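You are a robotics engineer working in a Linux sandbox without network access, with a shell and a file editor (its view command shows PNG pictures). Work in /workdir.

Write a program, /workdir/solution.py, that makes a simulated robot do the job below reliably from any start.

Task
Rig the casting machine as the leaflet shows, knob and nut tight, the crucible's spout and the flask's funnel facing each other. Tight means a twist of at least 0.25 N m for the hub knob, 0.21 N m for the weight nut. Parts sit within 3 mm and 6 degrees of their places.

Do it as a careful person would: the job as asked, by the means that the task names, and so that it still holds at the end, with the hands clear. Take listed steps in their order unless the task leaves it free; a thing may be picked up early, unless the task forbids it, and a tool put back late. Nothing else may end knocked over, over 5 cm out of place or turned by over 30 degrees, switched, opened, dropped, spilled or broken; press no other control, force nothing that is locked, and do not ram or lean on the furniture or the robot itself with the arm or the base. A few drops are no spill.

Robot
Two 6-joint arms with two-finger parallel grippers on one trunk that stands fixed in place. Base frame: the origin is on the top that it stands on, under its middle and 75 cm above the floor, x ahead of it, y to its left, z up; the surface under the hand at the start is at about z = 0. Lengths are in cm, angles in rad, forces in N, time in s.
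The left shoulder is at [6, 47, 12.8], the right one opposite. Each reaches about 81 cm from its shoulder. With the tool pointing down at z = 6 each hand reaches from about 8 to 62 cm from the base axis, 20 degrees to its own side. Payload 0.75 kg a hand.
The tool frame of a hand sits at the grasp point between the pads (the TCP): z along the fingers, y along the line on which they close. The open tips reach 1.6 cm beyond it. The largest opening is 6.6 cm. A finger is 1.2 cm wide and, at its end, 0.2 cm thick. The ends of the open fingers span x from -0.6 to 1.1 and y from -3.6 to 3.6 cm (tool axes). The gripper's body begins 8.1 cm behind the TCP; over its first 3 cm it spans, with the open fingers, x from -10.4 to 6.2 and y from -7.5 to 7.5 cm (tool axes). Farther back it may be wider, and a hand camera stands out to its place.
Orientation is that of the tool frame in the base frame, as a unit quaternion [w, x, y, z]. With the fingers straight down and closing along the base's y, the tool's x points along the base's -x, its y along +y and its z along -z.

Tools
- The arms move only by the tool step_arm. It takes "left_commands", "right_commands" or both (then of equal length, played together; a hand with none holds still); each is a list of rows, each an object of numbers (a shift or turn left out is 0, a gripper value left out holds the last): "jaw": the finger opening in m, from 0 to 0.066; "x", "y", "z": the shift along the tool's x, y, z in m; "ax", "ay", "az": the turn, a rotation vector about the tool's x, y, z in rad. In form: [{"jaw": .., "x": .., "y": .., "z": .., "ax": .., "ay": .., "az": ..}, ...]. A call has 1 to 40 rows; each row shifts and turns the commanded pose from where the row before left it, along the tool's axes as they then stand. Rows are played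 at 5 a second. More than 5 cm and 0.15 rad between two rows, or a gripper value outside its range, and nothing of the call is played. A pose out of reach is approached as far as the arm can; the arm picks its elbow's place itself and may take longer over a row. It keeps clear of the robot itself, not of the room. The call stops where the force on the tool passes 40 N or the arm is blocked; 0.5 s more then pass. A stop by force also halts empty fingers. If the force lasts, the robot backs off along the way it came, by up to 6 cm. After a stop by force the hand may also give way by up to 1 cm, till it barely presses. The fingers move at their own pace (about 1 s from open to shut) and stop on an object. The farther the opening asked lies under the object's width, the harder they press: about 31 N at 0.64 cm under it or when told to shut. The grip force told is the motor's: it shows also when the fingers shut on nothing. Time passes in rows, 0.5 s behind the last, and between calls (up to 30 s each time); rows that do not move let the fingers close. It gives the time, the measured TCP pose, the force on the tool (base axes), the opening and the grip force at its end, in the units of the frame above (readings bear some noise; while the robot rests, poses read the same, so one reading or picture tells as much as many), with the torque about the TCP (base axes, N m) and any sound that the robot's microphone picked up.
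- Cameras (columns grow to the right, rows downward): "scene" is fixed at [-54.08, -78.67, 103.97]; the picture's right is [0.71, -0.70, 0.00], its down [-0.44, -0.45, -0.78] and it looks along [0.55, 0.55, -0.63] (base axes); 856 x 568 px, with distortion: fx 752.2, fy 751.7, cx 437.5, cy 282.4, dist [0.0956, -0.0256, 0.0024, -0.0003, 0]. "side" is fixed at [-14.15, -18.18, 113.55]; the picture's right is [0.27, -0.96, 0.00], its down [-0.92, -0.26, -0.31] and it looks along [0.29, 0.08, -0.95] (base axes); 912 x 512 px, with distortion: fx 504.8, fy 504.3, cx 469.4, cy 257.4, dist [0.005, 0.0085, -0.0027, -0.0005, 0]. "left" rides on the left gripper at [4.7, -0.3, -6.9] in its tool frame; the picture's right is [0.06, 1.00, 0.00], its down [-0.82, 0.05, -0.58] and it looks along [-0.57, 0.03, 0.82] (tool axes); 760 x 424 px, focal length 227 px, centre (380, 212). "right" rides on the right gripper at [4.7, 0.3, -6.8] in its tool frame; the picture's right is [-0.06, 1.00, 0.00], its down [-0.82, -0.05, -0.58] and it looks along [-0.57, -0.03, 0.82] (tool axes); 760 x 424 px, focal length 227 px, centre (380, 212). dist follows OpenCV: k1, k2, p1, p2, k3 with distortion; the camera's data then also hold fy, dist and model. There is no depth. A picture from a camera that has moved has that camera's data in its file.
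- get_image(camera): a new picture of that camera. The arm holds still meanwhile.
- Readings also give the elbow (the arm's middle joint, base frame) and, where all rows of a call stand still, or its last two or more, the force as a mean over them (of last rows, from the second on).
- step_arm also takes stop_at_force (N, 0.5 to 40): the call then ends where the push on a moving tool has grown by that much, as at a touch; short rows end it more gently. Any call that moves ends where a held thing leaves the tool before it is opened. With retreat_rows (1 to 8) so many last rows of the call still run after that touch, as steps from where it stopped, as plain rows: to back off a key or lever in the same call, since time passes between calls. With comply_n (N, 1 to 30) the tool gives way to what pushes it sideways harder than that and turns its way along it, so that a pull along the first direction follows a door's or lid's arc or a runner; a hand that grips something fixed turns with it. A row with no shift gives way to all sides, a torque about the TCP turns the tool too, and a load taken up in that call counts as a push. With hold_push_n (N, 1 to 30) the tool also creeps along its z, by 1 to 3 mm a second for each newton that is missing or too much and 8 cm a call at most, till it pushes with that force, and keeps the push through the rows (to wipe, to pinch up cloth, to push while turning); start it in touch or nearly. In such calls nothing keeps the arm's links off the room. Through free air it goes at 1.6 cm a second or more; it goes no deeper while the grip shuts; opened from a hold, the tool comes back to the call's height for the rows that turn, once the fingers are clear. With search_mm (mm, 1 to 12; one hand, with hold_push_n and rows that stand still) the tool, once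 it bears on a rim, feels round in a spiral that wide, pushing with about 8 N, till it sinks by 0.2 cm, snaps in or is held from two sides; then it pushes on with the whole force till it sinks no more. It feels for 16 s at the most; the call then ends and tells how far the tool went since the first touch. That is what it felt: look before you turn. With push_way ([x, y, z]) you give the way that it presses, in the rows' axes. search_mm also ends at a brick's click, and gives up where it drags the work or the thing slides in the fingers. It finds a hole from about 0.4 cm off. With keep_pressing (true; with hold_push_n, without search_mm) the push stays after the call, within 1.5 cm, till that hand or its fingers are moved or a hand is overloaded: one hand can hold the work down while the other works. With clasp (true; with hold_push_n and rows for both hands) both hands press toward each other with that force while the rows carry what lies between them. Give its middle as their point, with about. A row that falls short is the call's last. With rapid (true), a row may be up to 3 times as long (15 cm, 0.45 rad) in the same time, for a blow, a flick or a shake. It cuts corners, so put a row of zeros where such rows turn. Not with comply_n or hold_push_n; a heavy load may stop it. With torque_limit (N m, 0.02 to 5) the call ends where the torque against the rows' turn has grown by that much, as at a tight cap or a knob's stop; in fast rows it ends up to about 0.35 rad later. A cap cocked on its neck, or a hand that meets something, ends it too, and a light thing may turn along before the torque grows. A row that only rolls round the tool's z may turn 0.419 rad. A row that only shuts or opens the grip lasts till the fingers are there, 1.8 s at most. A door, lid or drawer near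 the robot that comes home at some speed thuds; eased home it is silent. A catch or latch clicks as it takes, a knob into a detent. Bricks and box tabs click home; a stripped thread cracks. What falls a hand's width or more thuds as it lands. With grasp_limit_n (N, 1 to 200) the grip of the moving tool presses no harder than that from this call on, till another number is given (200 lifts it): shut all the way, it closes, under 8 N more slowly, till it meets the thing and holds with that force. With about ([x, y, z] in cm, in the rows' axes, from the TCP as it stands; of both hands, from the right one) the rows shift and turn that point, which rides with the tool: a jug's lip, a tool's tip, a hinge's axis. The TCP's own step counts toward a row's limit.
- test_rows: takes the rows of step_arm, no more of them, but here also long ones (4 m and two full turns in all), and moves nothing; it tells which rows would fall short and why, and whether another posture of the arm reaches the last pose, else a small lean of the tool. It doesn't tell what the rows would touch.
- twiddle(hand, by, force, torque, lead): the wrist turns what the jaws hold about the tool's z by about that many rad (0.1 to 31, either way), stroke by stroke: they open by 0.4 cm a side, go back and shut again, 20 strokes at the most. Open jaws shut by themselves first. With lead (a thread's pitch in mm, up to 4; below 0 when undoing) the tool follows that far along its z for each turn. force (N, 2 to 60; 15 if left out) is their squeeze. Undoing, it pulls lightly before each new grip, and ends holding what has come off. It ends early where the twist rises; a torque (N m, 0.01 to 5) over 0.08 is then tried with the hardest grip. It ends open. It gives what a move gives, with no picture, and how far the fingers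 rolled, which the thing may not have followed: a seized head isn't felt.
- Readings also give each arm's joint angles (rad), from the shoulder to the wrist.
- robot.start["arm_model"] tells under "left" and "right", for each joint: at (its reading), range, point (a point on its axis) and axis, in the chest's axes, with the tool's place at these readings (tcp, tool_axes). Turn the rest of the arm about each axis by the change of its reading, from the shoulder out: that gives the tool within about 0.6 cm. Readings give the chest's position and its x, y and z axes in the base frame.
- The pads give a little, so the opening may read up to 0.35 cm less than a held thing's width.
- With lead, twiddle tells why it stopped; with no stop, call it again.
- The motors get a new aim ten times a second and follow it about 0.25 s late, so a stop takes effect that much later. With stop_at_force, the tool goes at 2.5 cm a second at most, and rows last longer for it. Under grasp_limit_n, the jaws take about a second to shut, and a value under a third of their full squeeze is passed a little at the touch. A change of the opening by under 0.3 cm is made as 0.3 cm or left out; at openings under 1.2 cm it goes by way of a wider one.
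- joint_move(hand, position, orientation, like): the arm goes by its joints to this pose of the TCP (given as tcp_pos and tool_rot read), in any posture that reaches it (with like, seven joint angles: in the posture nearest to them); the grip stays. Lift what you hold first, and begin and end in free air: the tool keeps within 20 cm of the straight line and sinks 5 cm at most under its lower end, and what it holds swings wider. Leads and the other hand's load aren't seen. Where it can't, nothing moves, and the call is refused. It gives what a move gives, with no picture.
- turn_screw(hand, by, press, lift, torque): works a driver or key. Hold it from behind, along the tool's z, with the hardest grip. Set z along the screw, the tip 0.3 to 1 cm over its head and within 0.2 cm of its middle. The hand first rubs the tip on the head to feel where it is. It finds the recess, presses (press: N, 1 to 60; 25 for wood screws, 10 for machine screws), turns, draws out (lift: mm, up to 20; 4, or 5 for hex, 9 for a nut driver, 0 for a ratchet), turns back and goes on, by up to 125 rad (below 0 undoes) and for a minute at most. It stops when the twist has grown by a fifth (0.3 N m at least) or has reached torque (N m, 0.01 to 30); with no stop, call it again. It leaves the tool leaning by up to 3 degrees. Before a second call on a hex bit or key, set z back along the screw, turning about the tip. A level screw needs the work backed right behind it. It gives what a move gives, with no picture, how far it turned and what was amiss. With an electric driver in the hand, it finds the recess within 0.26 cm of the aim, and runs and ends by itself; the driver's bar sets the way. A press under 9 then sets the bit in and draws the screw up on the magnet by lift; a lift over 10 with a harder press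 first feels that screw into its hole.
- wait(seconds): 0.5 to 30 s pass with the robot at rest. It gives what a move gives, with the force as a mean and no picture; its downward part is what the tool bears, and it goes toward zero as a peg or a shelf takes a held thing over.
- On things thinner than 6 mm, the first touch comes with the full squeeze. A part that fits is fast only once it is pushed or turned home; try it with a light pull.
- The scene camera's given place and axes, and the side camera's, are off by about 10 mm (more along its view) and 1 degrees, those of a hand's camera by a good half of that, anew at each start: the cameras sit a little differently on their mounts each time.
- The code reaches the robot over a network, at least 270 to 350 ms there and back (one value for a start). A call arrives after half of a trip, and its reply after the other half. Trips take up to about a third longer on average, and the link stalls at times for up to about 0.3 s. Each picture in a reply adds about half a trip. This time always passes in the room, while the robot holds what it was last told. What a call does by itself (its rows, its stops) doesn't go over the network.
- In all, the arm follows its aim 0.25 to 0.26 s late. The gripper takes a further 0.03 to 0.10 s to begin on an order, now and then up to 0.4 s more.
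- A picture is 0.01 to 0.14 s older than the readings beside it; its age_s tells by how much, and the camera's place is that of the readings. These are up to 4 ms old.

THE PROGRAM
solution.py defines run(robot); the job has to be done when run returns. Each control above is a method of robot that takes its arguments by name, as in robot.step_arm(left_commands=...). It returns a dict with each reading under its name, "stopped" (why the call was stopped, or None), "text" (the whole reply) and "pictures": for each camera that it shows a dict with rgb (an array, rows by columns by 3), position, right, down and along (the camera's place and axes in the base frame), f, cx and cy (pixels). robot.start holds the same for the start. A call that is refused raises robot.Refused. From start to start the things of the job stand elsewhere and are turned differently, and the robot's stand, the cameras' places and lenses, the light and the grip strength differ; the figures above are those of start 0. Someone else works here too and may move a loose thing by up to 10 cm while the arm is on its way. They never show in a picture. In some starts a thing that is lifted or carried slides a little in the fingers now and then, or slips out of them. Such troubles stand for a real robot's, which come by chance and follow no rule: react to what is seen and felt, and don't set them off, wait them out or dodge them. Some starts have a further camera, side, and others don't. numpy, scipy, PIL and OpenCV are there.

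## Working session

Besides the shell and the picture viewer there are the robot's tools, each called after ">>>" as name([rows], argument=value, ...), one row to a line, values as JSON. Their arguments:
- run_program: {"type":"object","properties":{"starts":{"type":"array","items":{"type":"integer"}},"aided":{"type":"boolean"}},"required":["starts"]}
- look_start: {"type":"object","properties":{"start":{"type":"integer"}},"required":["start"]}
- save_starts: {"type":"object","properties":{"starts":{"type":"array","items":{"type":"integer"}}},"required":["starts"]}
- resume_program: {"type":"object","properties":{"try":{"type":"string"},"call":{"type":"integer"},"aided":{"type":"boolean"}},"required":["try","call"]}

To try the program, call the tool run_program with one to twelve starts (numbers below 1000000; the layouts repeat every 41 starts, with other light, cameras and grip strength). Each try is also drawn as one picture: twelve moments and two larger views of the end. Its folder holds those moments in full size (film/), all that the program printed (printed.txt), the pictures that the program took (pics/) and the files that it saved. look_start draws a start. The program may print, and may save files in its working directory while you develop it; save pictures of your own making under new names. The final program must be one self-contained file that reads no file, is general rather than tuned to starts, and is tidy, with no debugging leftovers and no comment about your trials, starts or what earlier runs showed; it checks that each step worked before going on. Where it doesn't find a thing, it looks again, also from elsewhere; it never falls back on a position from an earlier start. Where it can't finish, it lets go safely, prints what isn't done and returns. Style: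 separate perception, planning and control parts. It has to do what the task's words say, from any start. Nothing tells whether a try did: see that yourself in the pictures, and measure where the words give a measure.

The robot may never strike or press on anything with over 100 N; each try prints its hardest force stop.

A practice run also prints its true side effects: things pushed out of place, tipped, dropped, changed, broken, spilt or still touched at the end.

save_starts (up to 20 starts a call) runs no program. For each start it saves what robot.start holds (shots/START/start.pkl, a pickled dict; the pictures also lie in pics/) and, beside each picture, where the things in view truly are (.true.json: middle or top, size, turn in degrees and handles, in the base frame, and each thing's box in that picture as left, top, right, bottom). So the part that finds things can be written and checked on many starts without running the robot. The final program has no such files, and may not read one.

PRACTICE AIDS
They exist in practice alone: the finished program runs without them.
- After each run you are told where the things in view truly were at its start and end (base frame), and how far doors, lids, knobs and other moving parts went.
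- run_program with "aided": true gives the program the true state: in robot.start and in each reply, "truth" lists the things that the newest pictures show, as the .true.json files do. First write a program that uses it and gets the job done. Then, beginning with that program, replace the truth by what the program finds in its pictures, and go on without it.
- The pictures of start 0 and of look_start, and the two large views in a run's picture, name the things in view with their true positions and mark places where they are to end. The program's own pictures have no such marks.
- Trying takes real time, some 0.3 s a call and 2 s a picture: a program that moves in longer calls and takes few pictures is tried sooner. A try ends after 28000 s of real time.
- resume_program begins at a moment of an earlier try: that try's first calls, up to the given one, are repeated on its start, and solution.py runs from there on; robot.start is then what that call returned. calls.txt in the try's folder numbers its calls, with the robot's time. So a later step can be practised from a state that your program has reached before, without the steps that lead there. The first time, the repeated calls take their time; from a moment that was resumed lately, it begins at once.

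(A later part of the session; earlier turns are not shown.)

```bash
cd /workdir && cat src/a_head.py src/p_arm.py
```

```text
"""Rigs the centrifugal casting machine as its leaflet shows.

Lengths are in cm, angles in rad unless a name says otherwise; a pose is a 4 x 4 matrix.
"""
import collections
import contextlib
import copy
import functools
import itertools

import cv2
import numpy as np
from scipy.spatial import ConvexHull, cKDTree
from scipy.spatial.transform import Rotation

cv2.setNumThreads(1)


# ======================================================================================
# Geometry
# ======================================================================================

X, Y, Z = np.eye(3)
FINGERS_DOWN = np.diag([-1.0, 1.0, -1.0])


def unit(v):
    v = np.asarray(v, float)
    return v / np.maximum(np.linalg.norm(v, axis=-1, keepdims=True), 1e-12)


def wrap(angle):
    return (angle + np.pi) % (2 * np.pi) - np.pi


def turn(rotvec):
    return cv2.Rodrigues(np.asarray(rotvec, float))[0]


def rotvec_of(matrix):
    return Rotation.from_matrix(matrix[:3, :3]).as_rotvec()


def pose(position=(0, 0, 0), rotation=None):
    out = np.eye(4)
    out[:3, 3] = position
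    if rotation is not None:
        out[:3, :3] = rotation
    return out


def inverse(t):
    return pose(-t[:3, :3].T @ t[:3, 3], t[:3, :3].T)


def apply(t, points):
    return np.asarray(points, float) @ t[:3, :3].T + t[:3, 3]


def shifted(t, shift):
    return pose(t[:3, 3] + shift, t[:3, :3])


def lifted(poses, by):
    return pose(by * Z) @ poses


def backed(tools, by):
    """Tool poses drawn back along their own axes."""
    return tools @ pose(-by * Z)


def nudged(t, change):
    """A pose shifted, and turned about its own origin, by six numbers in the outer axes."""
    return pose(t[:3, 3] + change[:3], turn(change[3:]) @ t[:3, :3])


def carried(lever):
    """The matrix that turns a body's nudge into the nudge of a point at the lever's end."""
    return np.block([[np.eye(3), np.cross(np.eye(3), lever).T], [np.zeros((3, 3)), np.eye(3)]])


def difference(a, b):
    return np.r_[a[:3, 3] - b[:3, 3], rotvec_of(a[:3, :3] @ b[:3, :3].T)]


def swing(a, b):
    """The least rotation that takes direction a to direction b, as a rotation vector."""
    axis = np.cross(unit(a), unit(b))
    angle = np.arctan2(np.linalg.norm(axis), unit(a) @ unit(b))
    if np.linalg.norm(axis) < 1e-9:
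        axis = np.cross(a, X if abs(unit(a)[0]) < 0.9 else Y)
    return unit(axis) * angle


def angle_between(a, b):
    return float(np.linalg.norm(swing(a, b)))


def heading(v):
    return float(np.arctan2(v[1], v[0]))


def tilt(t):
    return angle_between(t[:3, 2], Z)


def tool_pose(position, yaw, lean=(0, 0, 0)):
    """Fingers down, turned by yaw about the vertical and then leaned by a rotation vector."""
    return pose(position, turn(lean) @ turn(yaw * Z) @ FINGERS_DOWN)


def yaw_and_lean(tool):
    lean = swing(-Z, tool[:3, 2])
    return heading(turn(-lean) @ -tool[:3, 0]), lean


# ======================================================================================
# Control
# ======================================================================================

class Trouble(Exception):
    """Something did not go as planned."""


class Arm:
    """Moves one arm, making up for the sag and the friction of its soft joints.

    Each joint trails its motor's aim by an amount that depends on the way it last moved, so
    the aim is led by that amount.
    """

    OPEN, PLAY, RUN_UP = 6.6, 0.001, 0.007

    def __init__(self, robot, side):
        self.robot, self.side = robot, side
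        self.model = Kinematics(robot.start, side)
        self.read(robot.start)
        self.ways = np.zeros(6)
        self.aim = self.q + self.lead(self.q)
        picture = robot.start["pictures"][side]
        axes = Rotation.from_matrix(np.column_stack([picture[key] for key in ("right", "down", "along")])).as_matrix()
        self.eye = Eye(self.model, inverse(self.model.forward(self.q)[0]) @ pose(picture["position"], axes))

    @property
    def kin(self):
        return self.eye.kin

    @property
    def tool(self):
        return self.kin.forward(self.q)[0]

    @property
    def roll(self):
        """How far the wrist is rolled; it falls as the tool turns clockwise."""
        return self.model.wrist_angles(self.model.forward(self.q)[0])[1]

    def picture(self):
        return self.robot.get_image(camera=self.side)["pictures"][self.side]

    def read(self, reply):
        """Notes the readings; the joints read coarsely, so the tool's position serves to refine them."""
        self.reply = reply
        q = np.array(reply[self.side + "_joint angles"])[Kinematics.JOINTS]
        tool, slopes = self.model.forward(q)
        slopes, rest = slopes[:3], reply[self.side + "_tcp_pos"] - tool[:3, 3]
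        self.q = q + slopes.T @ np.linalg.solve(slopes @ slopes.T + 80 * np.eye(3), rest)
        self.gap = reply[self.side + "_finger_gap"]
        self.force = np.array(reply.get(self.side + "_mean force", reply[self.side + "_contact_force"]))

    def lead(self, q, ways=None):
        """How far each motor's aim leads its joint, if that last turned a way (1 or -1)."""
        load = np.clip(q[1] + 0.15, -0.3, 0.6)
        sag = np.array([0, -13 - 11 * load, -7, 0, -3, 0])
        return 1e-3 * (sag + (self.ways if ways is None else ways) * np.array([4.5, 7 + 8 * load, 7, 2.2, 2.0, 6.0]))

    def joints_along(self, poses):
        if self.kin.leeway(np.array(poses)).min() < min(0, self.kin.leeway(self.tool)) - 0.5:
            raise Trouble("the %s arm does not reach that far" % self.side)
        return list(itertools.accumulate(poses, lambda q, t: self.kin.solve(t, q), initial=self.q))[1:]

    def aims_for(self, postures):
        """The aims that lead the joints through the postures; notes the way that each joint last turns in them."""
        mark = self.aim - self.lead(self.q)
        for q in postures:
            self.ways = np.where((abs(q - mark) > self.PLAY) & ((q - mark) * self.ways <= 0), np.sign(q - mark), self.ways)
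            mark = np.where((q - mark) * self.ways > 0, q, mark)
            yield q + self.lead(q)

    @staticmethod
    def rows(step):
        """A step in the tool's frame as rows that are short enough."""
        shift, rotvec = step[:3, 3], rotvec_of(step)
        count = int(max(np.linalg.norm(shift) / 4.8, np.linalg.norm(rotvec) / 0.148)) + 1
        return [dict(zip(("x", "y", "z", "ax", "ay", "az"),
                         map(float, np.r_[turn(-rotvec * i / count) @ shift / 100, rotvec] / count)))
                for i in range(count)]

    def send(self, aims, gap=None, rest=4, **options):
        """Gives the motors their aims one after the other; tells why that ended early, if it did."""
        aims = [self.aim, *aims]
        poses = [self.model.forward(aim)[0] for aim in aims]
        rows = [row for a, b in zip(poses, poses[1:]) for row in self.rows(inverse(a) @ b)] or [{}]
        if gap is not None:
            rows[0]["jaw"] = float(min(gap, self.OPEN)) / 100
        rows = [row or {"x": 0.0} for row in rows + [{}] * rest]
        for first in range(0, len(rows), 40):
            try:
                self.read(self.robot.step_arm(**{self.side + "_commands": rows[first:first + 40]}, **options))
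            except self.robot.Refused as refusal:
                return str(refusal)
            if self.reply["stopped"] or "out of reach" in self.reply["text"]:
                self.aim, self.ways = self.q, np.zeros(6)
                return self.reply["stopped"] or "out of reach"
        self.aim = aims[-1]
        return ""

    def follow(self, postures, gap=None, rest=4, touching=False):
        """Leads the joints through the postures; if they end in free air, that tells where the motors aim."""
        stop = self.send(list(self.aims_for(postures)), gap, rest)
        if stop:
            raise Trouble("the %s arm was held up (%s)" % (self.side, stop))
        if not touching:
            self.aim = self.q + self.lead(self.q)

    def trim(self):
        """In free air, no aim lies farther from its joint than friction explains."""
        self.aim = np.clip(self.aim, *(self.q + self.lead(self.q, way) for way in (-1.4, 1.4)))

    def relax(self):
        """Aims the motors at where the joints are, so that the tool pushes no more."""
        self.ways = np.zeros(6)
        self.send([self.q + self.lead(self.q)], rest=2)

    def move(self, goal, step=3.0, **options):
        """Moves the tool along a straight line, at step cm a row."""
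        self.follow(self.joints_along(self.kin.path(self.tool, goal, step, 0.105)), **options)

    def retreat(self, way, by, step):
        """Moves the tool a way by a distance, or as far as the arm's reach allows."""
        for distance in np.arange(by, 0, -0.5):
            goal = shifted(self.tool, distance * way)
            if self.kin.leeway(goal) > min(0, self.kin.leeway(self.tool)):
                return self.move(goal, step)

    def approach(self, goal, start, **options):
        """Comes to goal slowly by way of start, so that each joint arrives from the same side every time."""
        first = self.joints_along(self.kin.path(self.tool, start, 1.5, 0.105))
        last = self.kin.solve(goal, first[-1])
        swept = last - first[-1]
        ways = np.where(swept < -self.PLAY / 2, -1, 1)
        extra = ways * shortfall(ways * swept, self.RUN_UP)
        count = int(np.linalg.norm(goal[:3, 3] - start[:3, 3]) / 0.8) + 3
        shares = 1 - np.linspace(1, 0, count + 1) ** 1.5
        line = self.joints_along([nudged(start, s * difference(goal, start)) for s in shares])
        self.follow(first[:-1] + [line[0] - extra] + [q - (1 - s) * extra for q, s in zip(line, shares)], **options)

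    def push(self, aims, rest=2):
        """Sends aims as they are."""
        stop = self.send(aims, rest=rest)
        if stop:
            raise Trouble("the %s arm was held up (%s)" % (self.side, stop))

    def shake(self):
        """Swings the tool a little to and fro in several directions, by the wrist alone."""
        roll, nod = 0.012 * np.eye(6)[3] / np.sin(self.kin.wrist_angles(self.tool)[0]), 0.012 * np.eye(6)[4]
        self.push([self.aim + share * way for way in (nod, roll, 0.7 * (nod + roll), 0.7 * (nod - roll))
                   for share in (0.5, 1, 0.5, 0, -0.5, -1, -0.5, 0)])

    def dipped(self, q, depth):
        """The posture in which the shoulder alone has lowered the tool by depth."""
        return q - np.eye(6)[1] * depth / self.kin.forward(q)[1][2, 1]
```

```bash
cd /workdir && sed -n 150,275p runs/056_start191/log.txt | cut -c1-330; sed -n 248,254p runs/056_start191/calls.txt | cut -c1-600
```

```text
[177]   machine 0.67 [(335, 0.46)] [-0.7  0.1 -0.4 -0.  -0.1 -0. ] 
[177]   mounted casting arm cov 0.97 [('0.78', 349, array([0.2, 0.3, 1.7, 3.6, 0.4, 0. ])), ('0.78', 349, array([0.2, 0.2, 1.7, 3.6, 0.4, 0. ])), ('0.78', 349, array([0.2, 0.2, 1.8, 3.6, 0.4, 0. ])), ('0.78', 349, array([0.2, 0.3, 1.7, 3.6, 0.4, 0. ]))]
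[177] placed casting arm [0.2 0.3 1.7 3.6 0.4 0. ] ('truth', [37.6, -0.5, 10.0], -90.0, 4)
[177] ===== washer : washer cost 3.3 (1, 2, 23) 0.2617993877991494 None [13.   -2.37 -0.06] tilt 0.00
[177] route 0.05 18 [15.5  -3.25  8.97]
[179]   loose washer sup 0.93 cov 0.88 n 98 [ 0.9 -0.2 -1.1 -0.  -0.   0. ]
[181]   loose washer sup 0.87 cov 0.88 n 126 [ 0.  -0.2  0.2 -0.  -0.   0. ]
[182] at grasp [ 0.1  0.8 -0.3  0.1  0.2  0.2] gap 4.16/0 F [0.1 0.3 0.6] Tz 0.00 j5 1.46
[183] closed gap 2.83/33 F [0.8 0.3 3.8] Tz -0.01 j5 1.45
[185]   held sup 0.75 n 109 [-0.6 -0.1 -0.3  0.3 -2.5  0.2] moved 0.76 n 107 [-1.1 -0.1 -0.1  0.2 -6.1 -0. ]
[185] route 0.24 19 [37.98  1.12 14.29]
[187]   held sup 0.58 n 108 [-0.2  0.1 -0.2  0.  -0.2  0. ] moved 0.71 n 110 [ 0.8 -0.  -1.8 -0.2 -2.5 -0.2]
[187]   machine 0.78 [(228, 0.6), (339, 0.57)] [ 0.4 -0.1  0.4  0.1  0.  -0. ] [-0.1  0.  -0.   0.  -0.  -0. ]
[189]   held sup 0.58 n 108 [ 0.  -0.  -0.1  0.1 -0.   0. ] moved 0.66 n 108 [ -1.6  -0.1  -0.2  -0.1 -15.2  -0.2]
[189]   machine 0.75 [(241, 0.62), (333, 0.82)] [ 0.1  0.1  0.3  0.  -0.1 -0. ] [-0.  0. -0. -0. -0.  0.]
[189] hover [ 0.9 -2.5 -6.6 -0.  -0.2 -0. ] gap 2.81/34 F [-0.  -0.3  0.2] Tz 0.05 j5 2.44
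[191]   held sup 0.56 n 110 [ 0.  -0.1 -0.   0.1 -0.   0. ] moved 0.66 n 108 [ -1.7  -0.1  -0.3  -0.2 -16.4  -0.2]
[191]   machine 0.76 [(235, 0.61), (328, 0.77)] [ 0.2 -0.2 -0.3 -0.   0.  -0. ] [-0.  -0.   0.   0.1 -0.  -0.1]
[191] hover [ 0.4 -0.6 -0.7  0.  -0.3  0. ] gap 2.81/33 F [0.2 0.1 0.3] Tz 0.01 j5 2.43
[191]   steer [  0.4  -0.6 -10.7] gap 2.81/33 F [0.2 0.1 0.3] Tz 0.01 j5 2.43
[192]   steer [  0.9  -0.3 -10. ] gap 2.81/33 F [-0.2 -0.1 -0.2] Tz 0.03 j5 2.43
[193]   steer [ 0.6  0.3 -9.6] gap 2.81/33 F [0.8 0.6 0.5] Tz 0.02 j5 2.43
[194]   steer [ 0.8  0.3 -9.1] gap 2.81/33 F [0.8 0.8 0.2] Tz 0.01 j5 2.43
[195]   steer [ 0.7  0.4 -8.7] gap 2.81/33 F [-1.1 -1.4  0.1] Tz -0.01 j5 2.43
[196]   steer [ 1.5  1.  -6.8] gap 2.81/33 F [-2.3 -2.6 -0.8] Tz 0.02 j5 2.43
[197]   steer [-0.1 -1.1 -7. ] gap 2.81/32 F [ 0.  -0.7 -0.4] Tz -0.03 j5 2.43
[198]   steer [ 0.  -1.1 -6.8] gap 2.81/33 F [-0.6 -0.4 -0.4] Tz -0.06 j5 2.43
[199]   steer [-1.   0.4 -4.4] gap 2.81/33 F [ 1.4  1.6 -0.1] Tz -0.03 j5 2.43
[200]   steer [ 0.9  2.  -3.6] gap 2.81/33 F [-0.6 -0.7 -0.3] Tz -0.02 j5 2.43
[201]   steer [ 0.6  1.4 -3.7] gap 2.81/33 F [-1.1 -1.8 -0.8] Tz 0.05 j5 2.43
[202]   steer [ 0.4  1.2 -4. ] gap 2.81/34 F [-0.7 -1.7 -0.6] Tz 0.05 j5 2.43
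[203]   steer [-0.3 -1.9 -5.6] gap 2.81/33 F [-0.  -0.1  0.2] Tz -0.03 j5 2.43
[204]   steer [-0.3 -1.9 -5.4] gap 2.81/33 F [0.6 1.2 0.1] Tz 0.01 j5 2.43
[205]   steer [ 0.7  0.9 -4.4] gap 2.81/33 F [-1.1 -1.6 -0.9] Tz 0.02 j5 2.43
[206]   steer [ 0.   0.1 -4.6] gap 2.81/33 F [ 0.2  0.4 -0.2] Tz 0.02 j5 2.43
[207]   steer [-0.4 -0.6 -4.8] gap 2.81/33 F [-0.1  0.1 -0. ] Tz 0.03 j5 2.43
[208]   steer [-0.6 -0.8 -4.7] gap 2.81/33 F [0.6 0.8 0.2] Tz -0.05 j5 2.43
[209]   steer [-0.5 -0.7 -4.5] gap 2.81/34 F [0.6 0.7 0.3] Tz -0.02 j5 2.43
[210]   steer [ 0.9  0.9 -2.9] gap 2.81/33 F [-0.6 -0.8 -0.8] Tz 0.01 j5 2.43
[211]   steer [ 0.8  0.8 -3. ] gap 2.81/33 F [-1.4 -2.  -0.8] Tz 0.00 j5 2.43
[212]   steer [-0.4 -0.7 -3.7] gap 2.81/33 F [0.2 0.4 0. ] Tz -0.02 j5 2.43
[213]   steer [-0.4 -0.6 -3.4] gap 2.81/33 F [1.1 1.2 0.3] Tz 0.01 j5 2.43
[214]   steer [ 0.6  2.2 -2.6] gap 2.81/33 F [-1.8 -2.4 -0.8] Tz -0.02 j5 2.43
[215]   steer [-0.9  0.6 -3.1] gap 2.81/33 F [-0.  -0.   0.2] Tz -0.01 j5 2.43
[216]   steer [-0.9  0.6 -3. ] gap 2.81/33 F [-0.7 -1.2 -0.2] Tz -0.02 j5 2.43
[217]   steer [ 0.2 -1.2 -3. ] gap 2.81/33 F [0.4 0.  1.3] Tz 0.01 j5 2.43
[218]   steer [ 0.2 -1.1 -3. ] gap 2.81/33 F [0.7 0.2 2.2] Tz 0.02 j5 2.43
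[219]   steer [ 0.7  0.8 -2.2] gap 2.81/33 F [-0.5 -0.6 -0.4] Tz 0.04 j5 2.43
[220]   steer [ 0.7  0.8 -2. ] gap 2.81/33 F [-2.5 -2.8 -1. ] Tz 0.02 j5 2.43
[221]   steer [ 0.7  0.7 -1.8] gap 2.81/33 F [-1.5 -2.  -0.6] Tz 0.02 j5 2.43
[222]   steer [0.2 0.3 0.6] gap 2.81/33 F [-2.2 -2.9 -1.1] Tz -0.01 j5 2.43
[223]   held sup 0.58 n 109 [0.1 0.1 0.2 0.  0.  0. ] moved 0.70 n 108 [ -1.7   0.1  -0.2  -0.1 -15.6  -0.1]
[223]   machine 0.75 [(235, 0.63), (315, 0.76)] [-0.2  0.3  0.1  0.   0.  -0. ] [ 0. -0.  0. -0.  0.  0.]
[223] entered [ 0.  -0.3 -4.9 -0.9  0.4 -0. ] gap 2.81/33 F [-2.2 -2.9 -1.1] Tz -0.01 j5 2.43
[224]   press 0.40 behind -0.53 [-0.9 -0.1 -9.3 -0.2 -0.1  0.8] gap 2.81/33 F [1.4 1.6 0.3] Tz 0.02 j5 2.40
[225]   press 0.80 behind -0.25 [ -0.7   0.4 -10.5  -0.   -0.1   0.6] gap 2.81/32 F [0.6 0.4 0.6] Tz -0.01 j5 2.40
[226]   press 1.20 behind -0.19 [ -0.    0.4 -13.9   0.1  -0.3   0.6] gap 2.81/33 F [0.6 0.9 0.4] Tz 0.00 j5 2.40
[227]   press 1.60 behind 0.15 [ -0.1   0.6 -14.5   0.2  -0.3   0.6] gap 2.78/33 F [-0.  -1.2  5.4] Tz 0.01 j5 2.40
[228]   press 1.90 behind 0.05 [ -0.5   0.5 -18.5   0.3  -0.4   0.6] gap 2.69/33 F [-0.1 -0.2  4.1] Tz -0.03 j5 2.39
[229]   press 2.20 behind 0.33 [ -0.1   1.  -18.7   0.6  -0.4   0.6] gap 2.69/33 F [-0.4 -1.5  9.3] Tz -0.03 j5 2.39
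[230]   held sup 0.49 n 90 [-0.   0.2 -0.4 -0.  -0.1 -0. ] moved 0.71 n 88 [ -2.1   0.1  -1.    0.3 -14.7   0.4]
[230]   machine 0.55 [(208, 0.64), (261, 0.34)] [-0.2 -0.3  0.3 -0.3 -0.2  0. ] [-0.2  0.   0.  -0.2 -0.   0.6]
[230] lowered [  0.5  -1.3  -1.5 -13.8  -0.1   0.1] gap 2.69/33 F [-0.4 -1.5  9.3] Tz -0.03 j5 2.39
[231]   wobble 0.08 [ 0.4 -0.5  2.  -1.6 -3.4  0.1] gap 2.69/33 F [-4.2 -5.2  3.1] Tz 0.03 j5 2.20
[232]   wobble 0.16 [ 0.6 -0.4  1.8 -1.7  2.5  0.5] gap 2.69/33 F [-3.1 -3.1  4.7] Tz -0.01 j5 2.19
[233]   wobble 0.24 [ 0.4 -0.2  2.6  3.7 -0.6  0.7] gap 2.69/33 F [-1.  -2.2  3.9] Tz 0.01 j5 2.05
[234]   wobble 0.32 [ 0.4 -0.2  1.6 -1.4 -3.7  0.4] gap 2.69/34 F [-4.  -4.1  2.7] Tz 0.03 j5 2.19
[235]   wobble 0.40 [ 0.3 -0.3  0.8 -1.5  2.5  0.7] gap 2.69/33 F [-3.1 -5.3  9.4] Tz 0.03 j5 2.18
[236]   wobble 0.48 [ 0.3 -0.   2.2  3.8 -0.3  0.7] gap 2.69/33 F [-2.  -3.2  5. ] Tz 0.05 j5 2.05
[237]   wobble 0.56 [ 0.7 -0.3  1.2 -1.3 -3.4  0.4] gap 2.69/33 F [-5.8 -7.8  7.1] Tz -0.01 j5 2.18
[238]   wobble 0.64 [ 0.3 -0.1  0.7 -1.3  2.3  0.7] gap 2.69/33 F [-3.  -4.8  7.3] Tz 0.07 j5 2.17
[239]   wobble 0.72 [ 0.5 -0.3  2.2  4.2 -0.7  0.3] gap 2.69/33 F [-1.2 -2.1  5.7] Tz 0.04 j5 2.04
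[240]   wobble 0.80 [ 0.6 -0.2  1.2 -1.  -3.4 -0.1] gap 2.69/33 F [-5.5 -7.4  6.1] Tz 0.01 j5 2.19
[241]   wobble 0.88 [ 0.5 -0.1  0.7 -1.2  2.2  0.8] gap 2.69/33 F [-5.6 -7.1  9.6] Tz 0.01 j5 2.17
[242]   wobble 0.96 [ 0.5  0.2  1.8  4.1 -0.7  0.6] gap 2.69/33 F [-3.1 -4.7  7.3] Tz 0.07 j5 2.04
[243]   held sup 0.77 n 88 [ 0.1 -0.1 -0.1 -0.   0.1 -0. ] moved 0.87 n 91 [ 1.7 -0.1 -0.2 -0.  13.5  0. ]
[243]   machine 0.60 [(159, 0.64), (197, 0.55)] [-0.  -0.1  0.1  0.1  0.   0. ] [-0.1  0.   0.  -0.1 -0.   0.1]
[244]   press 0.40 behind 0.30 [ 0.5 -0.5 -1.   0.4 -0.6  0.1] gap 2.69/33 F [-1.4 -1.8  4.6] Tz 0.03 j5 2.14
[245]   press 0.80 behind 0.70 [ 0.5 -0.1 -1.   0.5 -0.7  0.5] gap 2.69/33 F [-2.2 -3.9  6.8] Tz 0.01 j5 2.13
[246]   held sup 0.80 n 88 [ 0.  -0.  -0.1 -0.   0.  -0. ] moved 0.88 n 89 [ 1.6 -0.  -0.2  0.  13.7  0. ]
[246]   machine 0.61 [(164, 0.59), (198, 0.45)] [ 0.3 -0.1 -0.1  0.   0.   0. ] [-0.   0.   0.  -0.1 -0.  -0. ]
[246] lowered [ 0.4  0.2 -0.4  0.5 -0.7  0.5] gap 2.69/33 F [-2.2 -3.9  6.8] Tz 0.01 j5 2.13
[246] centre 0.00 [ 0.4  0.2 -0.4  0.5 -0.7  0.5] gap 2.69/33 F [-2.2 -3.9  6.8] Tz 0.01 j5 2.13
[250]   machine 0.73 [(246, 0.45), (238, 0.39)] [-0.5  1.  -0.8  0.1  0.2 -0. ] [-0.3 -0.6 -0.4 -5.2 -0.1 -3.1]
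[250]   mounted washer cov 1.00 [('0.71', 90, array([-0.3,  0.2, -0. , -1.5, -0.1, -0. ])), ('0.71', 90, array([-0.2,  0.2,  0.1, -1.7, -0.8, -0. ])), ('0.71', 90, array([-0.4, -0. ,  0.6, -2.5,  0.4, -0. ])), ('0.71', 90, array([-0.3,  0.2,  0.1, -1.7, -0. ,  0. ]))]
[250] placed washer [-0.3  0.2 -0.  -1.5 -0.1 -0. ] ('truth', [37.4, 1.5, 7.9], 156.0, 2)
[250] askew hub knob -0.6109935142045297
[250] ===== casting arm : casting arm cost 15.1 (1, 1, 12) 0.0 None [37.92  1.85  6.31] tilt 0.03
[250] route 0.00 33 [37.81 -2.78 15.68]
[251] TROUBLE the right arm was held up (stopped in row 5 (right hand): the force on the tool passed its limit at 42 N (the readings are from after the stop); the commanded pose is now the measured one) ['gap 6.60/0 F [ 0.9 -0.3  1.1] Tz -0.03 j5 -0.03', 'gap 4.78/0 F [0.  0.7 0.5] Tz -0.01 j5 1.94']
[252] ===== casting arm : casting arm cost 15.1 (1, 2, 0) 0.0 None [37.92  1.85  6.31] tilt 0.03
[252] route 0.00 7 [37.78 -3.47 15.52]
[254]   loose casting arm sup 0.70 cov 0.97 n 392 [ 0.8  0.6  1.1  5.3 -0.1  1.5]
[256]   loose casting arm sup 0.80 cov 0.96 n 316 [ 0.  -0.4  0.5  0.4  0.1 -0.1]
[257] at grasp [-0.1 -0.1  0.4 -0.   0.  -0.1] gap 4.78/0 F [0.3 0.2 1. ] Tz -0.02 j5 2.36
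[258] closed gap 3.56/33 F [ 0.7 -0.2  1.5] Tz -0.07 j5 2.36
[259]   held sup 0.75 n 278 [-0.3 -0.  -0.2  0.  -0.   0.1] moved 0.75 n 278 [-0.3 -0.  -0.3  0.   0.   0.1]
[260]   held sup 0.75 n 278 [-0.   0.  -0.  -0.1  0.  -0. ] moved 0.75 n 278 [-0.   0.  -0.  -0.1  0.  -0. ]
[260]   machine 0.69 [(236, 0.44)] [ 0.4 -0.9  0.6 -0.1 -0.1 -0. ] 
[262]   press 0.30 behind 0.02 [-0.2 -0.1 -2.8 -0.1 -0.  -0.3] gap 3.56/33 F [-1.8 -3.1  4.7] Tz -0.01 j5 2.40
[263]   press 0.60 behind 0.33 [-0.  -0.  -2.7 -0.1 -0.3  0.1] gap 3.56/33 F [-1.  -3.   6.5] Tz -0.11 j5 2.40
[264]   held sup 0.77 n 279 [ 0.2  0.  -0.3  0.   0.6  0. ] moved 0.77 n 280 [ 0.2 -0.  -0.3  0.1  0.6  0. ]
[264]   machine 0.73 [(212, 0.63)] [ 0.2 -0.  -0.2  0.   0.1  0. ] 
[264] lowered [-0.3  0.1 -0.2  0.1 -0.3  0.1] gap 3.56/33 F [-1.  -3.   6.5] Tz -0.11 j5 2.40
[264] centre 0.03 [-0.3  0.1 -0.2  0.1 -0.3  0.1] gap 3.56/33 F [-1.  -3.   6.5] Tz -0.11 j5 2.40
[268]   machine 0.69 [(315, 0.42)] [-0.7  0.3 -0.5  0.   0.  -0. ] 
[268]   mounted casting arm cov 0.97 [('0.78', 333, array([-0.2,  0.3,  1.6,  3.5,  0.2,  0.2])), ('0.78', 333, array([-0.2,  0.3,  1.6,  3.4,  0.2,  0.2])), ('0.78', 333, array([-0.2,  0.3,  1.6,  3.4,  0.2,  0.2])), ('0.78', 332, array([-0.2,  0.5,  1.8,  3.5,  0.2,  0.2]))]
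[268] placed casting arm [-0.2  0.3  1.6  3.5  0.2  0.2] ('truth', [37.5, -0.5, 10.0], -90.0, 4)
[268] route 0.00 19 [ 28. -45.  30.]
[269] route 0.00 19 [37.69  2.88 14.89]
[271]   machine 0.79 [(295, 0.63), (287, 0.73)] [-0.1  0.5  0.4  0.  -0.1 -0. ] [-0.1  0.2  0.4  0.4  0.2 -0.1]
[271]   mounted washer cov 0.97 [('0.59', 113, array([-0. , -0.3, -0.2,  1. , -0.1, -0. ])), ('0.58', 113, array([-0. , -0.4, -0.1,  0.1, -0.1, -0. ])), ('0.55', 113, array([-0.4, -0.4,  2.3,  0.1,  2. ,  0. ])), ('0.54', 113, array([-0.3, -0.4,  2.5,  0.3,  1.6,  0. ]))]
[271] placed washer [-0.  -0.3 -0.2  1.  -0.1 -0. ] ('truth', [37.5, 1.4, 8.0], 158.0, 4)
[271] ===== hub knob : hub knob cost 6.9 (0, 4, 12) None [47.5 49.   0. ] [33.8  16.4   0.03] tilt 0.00
[271] route 0.00 57 [29.51 17.11  8.94]
[274]   loose hub knob sup 0.64 cov 0.89 n 323 [ 0.3 -0.3  0.3  0.   0.   0. ]
[276]   loose hub knob sup 0.68 cov 0.89 n 317 [-0.3  0.3 -0.2  0.2  0.2 -0. ]
[277] at grasp [ 0.2 -0.8  0.5 -0.1 -0.   0.1] gap 5.20/0 F [-1.1  1.3  0.8] Tz 0.02 j5 -1.86
[278] closed gap 3.61/33 F [-1.1  1.4  1.3] Tz 0.05 j5 -1.86
[280]   held sup 0.66 n 288 [-0.9 -0.1  0.3  0.1 -0.2 -0. ] moved 0.67 n 287 [-0.9 -0.1  0.3  0.1 -0.2 -0. ]
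[280] route 0.66 24 [47.16 48.65  3.96]
[282]   held sup 0.67 n 287 [-0.  0.  0. -0.  0. -0.] moved 0.66 n 288 [-0.  0.  0. -0.  0. -0.]
[284]   press 0.40 behind -0.00 [-0.1 -0.9 -4.  -0.1 -0.1 -0. ] gap 3.61/33 F [0.3 0.  0.6] Tz 0.01 j5 -1.79
[285]   press 0.80 behind -0.03 [ 0.3 -1.3 -8.3 -0.  -0.1 -0.2] gap 3.61/33 F [0.2 0.1 1.2] Tz 0.01 j5 -1.78
[286]   press 1.20 behind 0.36 [ 1.6 -1.2 -8.4  0.1 -0.5 -0.3] gap 3.61/33 F [-1.9 -0.1  7.2] Tz 0.00 j5 -1.77
[289] ===== hub knob : hub knob cost 1.4 (0, 0, 12) 0.2617993877991494 None [47.71 48.93  0.04] tilt 0.01
248 680.7 s step_arm
249 683.1 s step_arm
250 683.5 s get_image
251 686.0 s step_arm
252 688.5 s step_arm
253 691.8 s step_arm
254 692.1 s get_image
```

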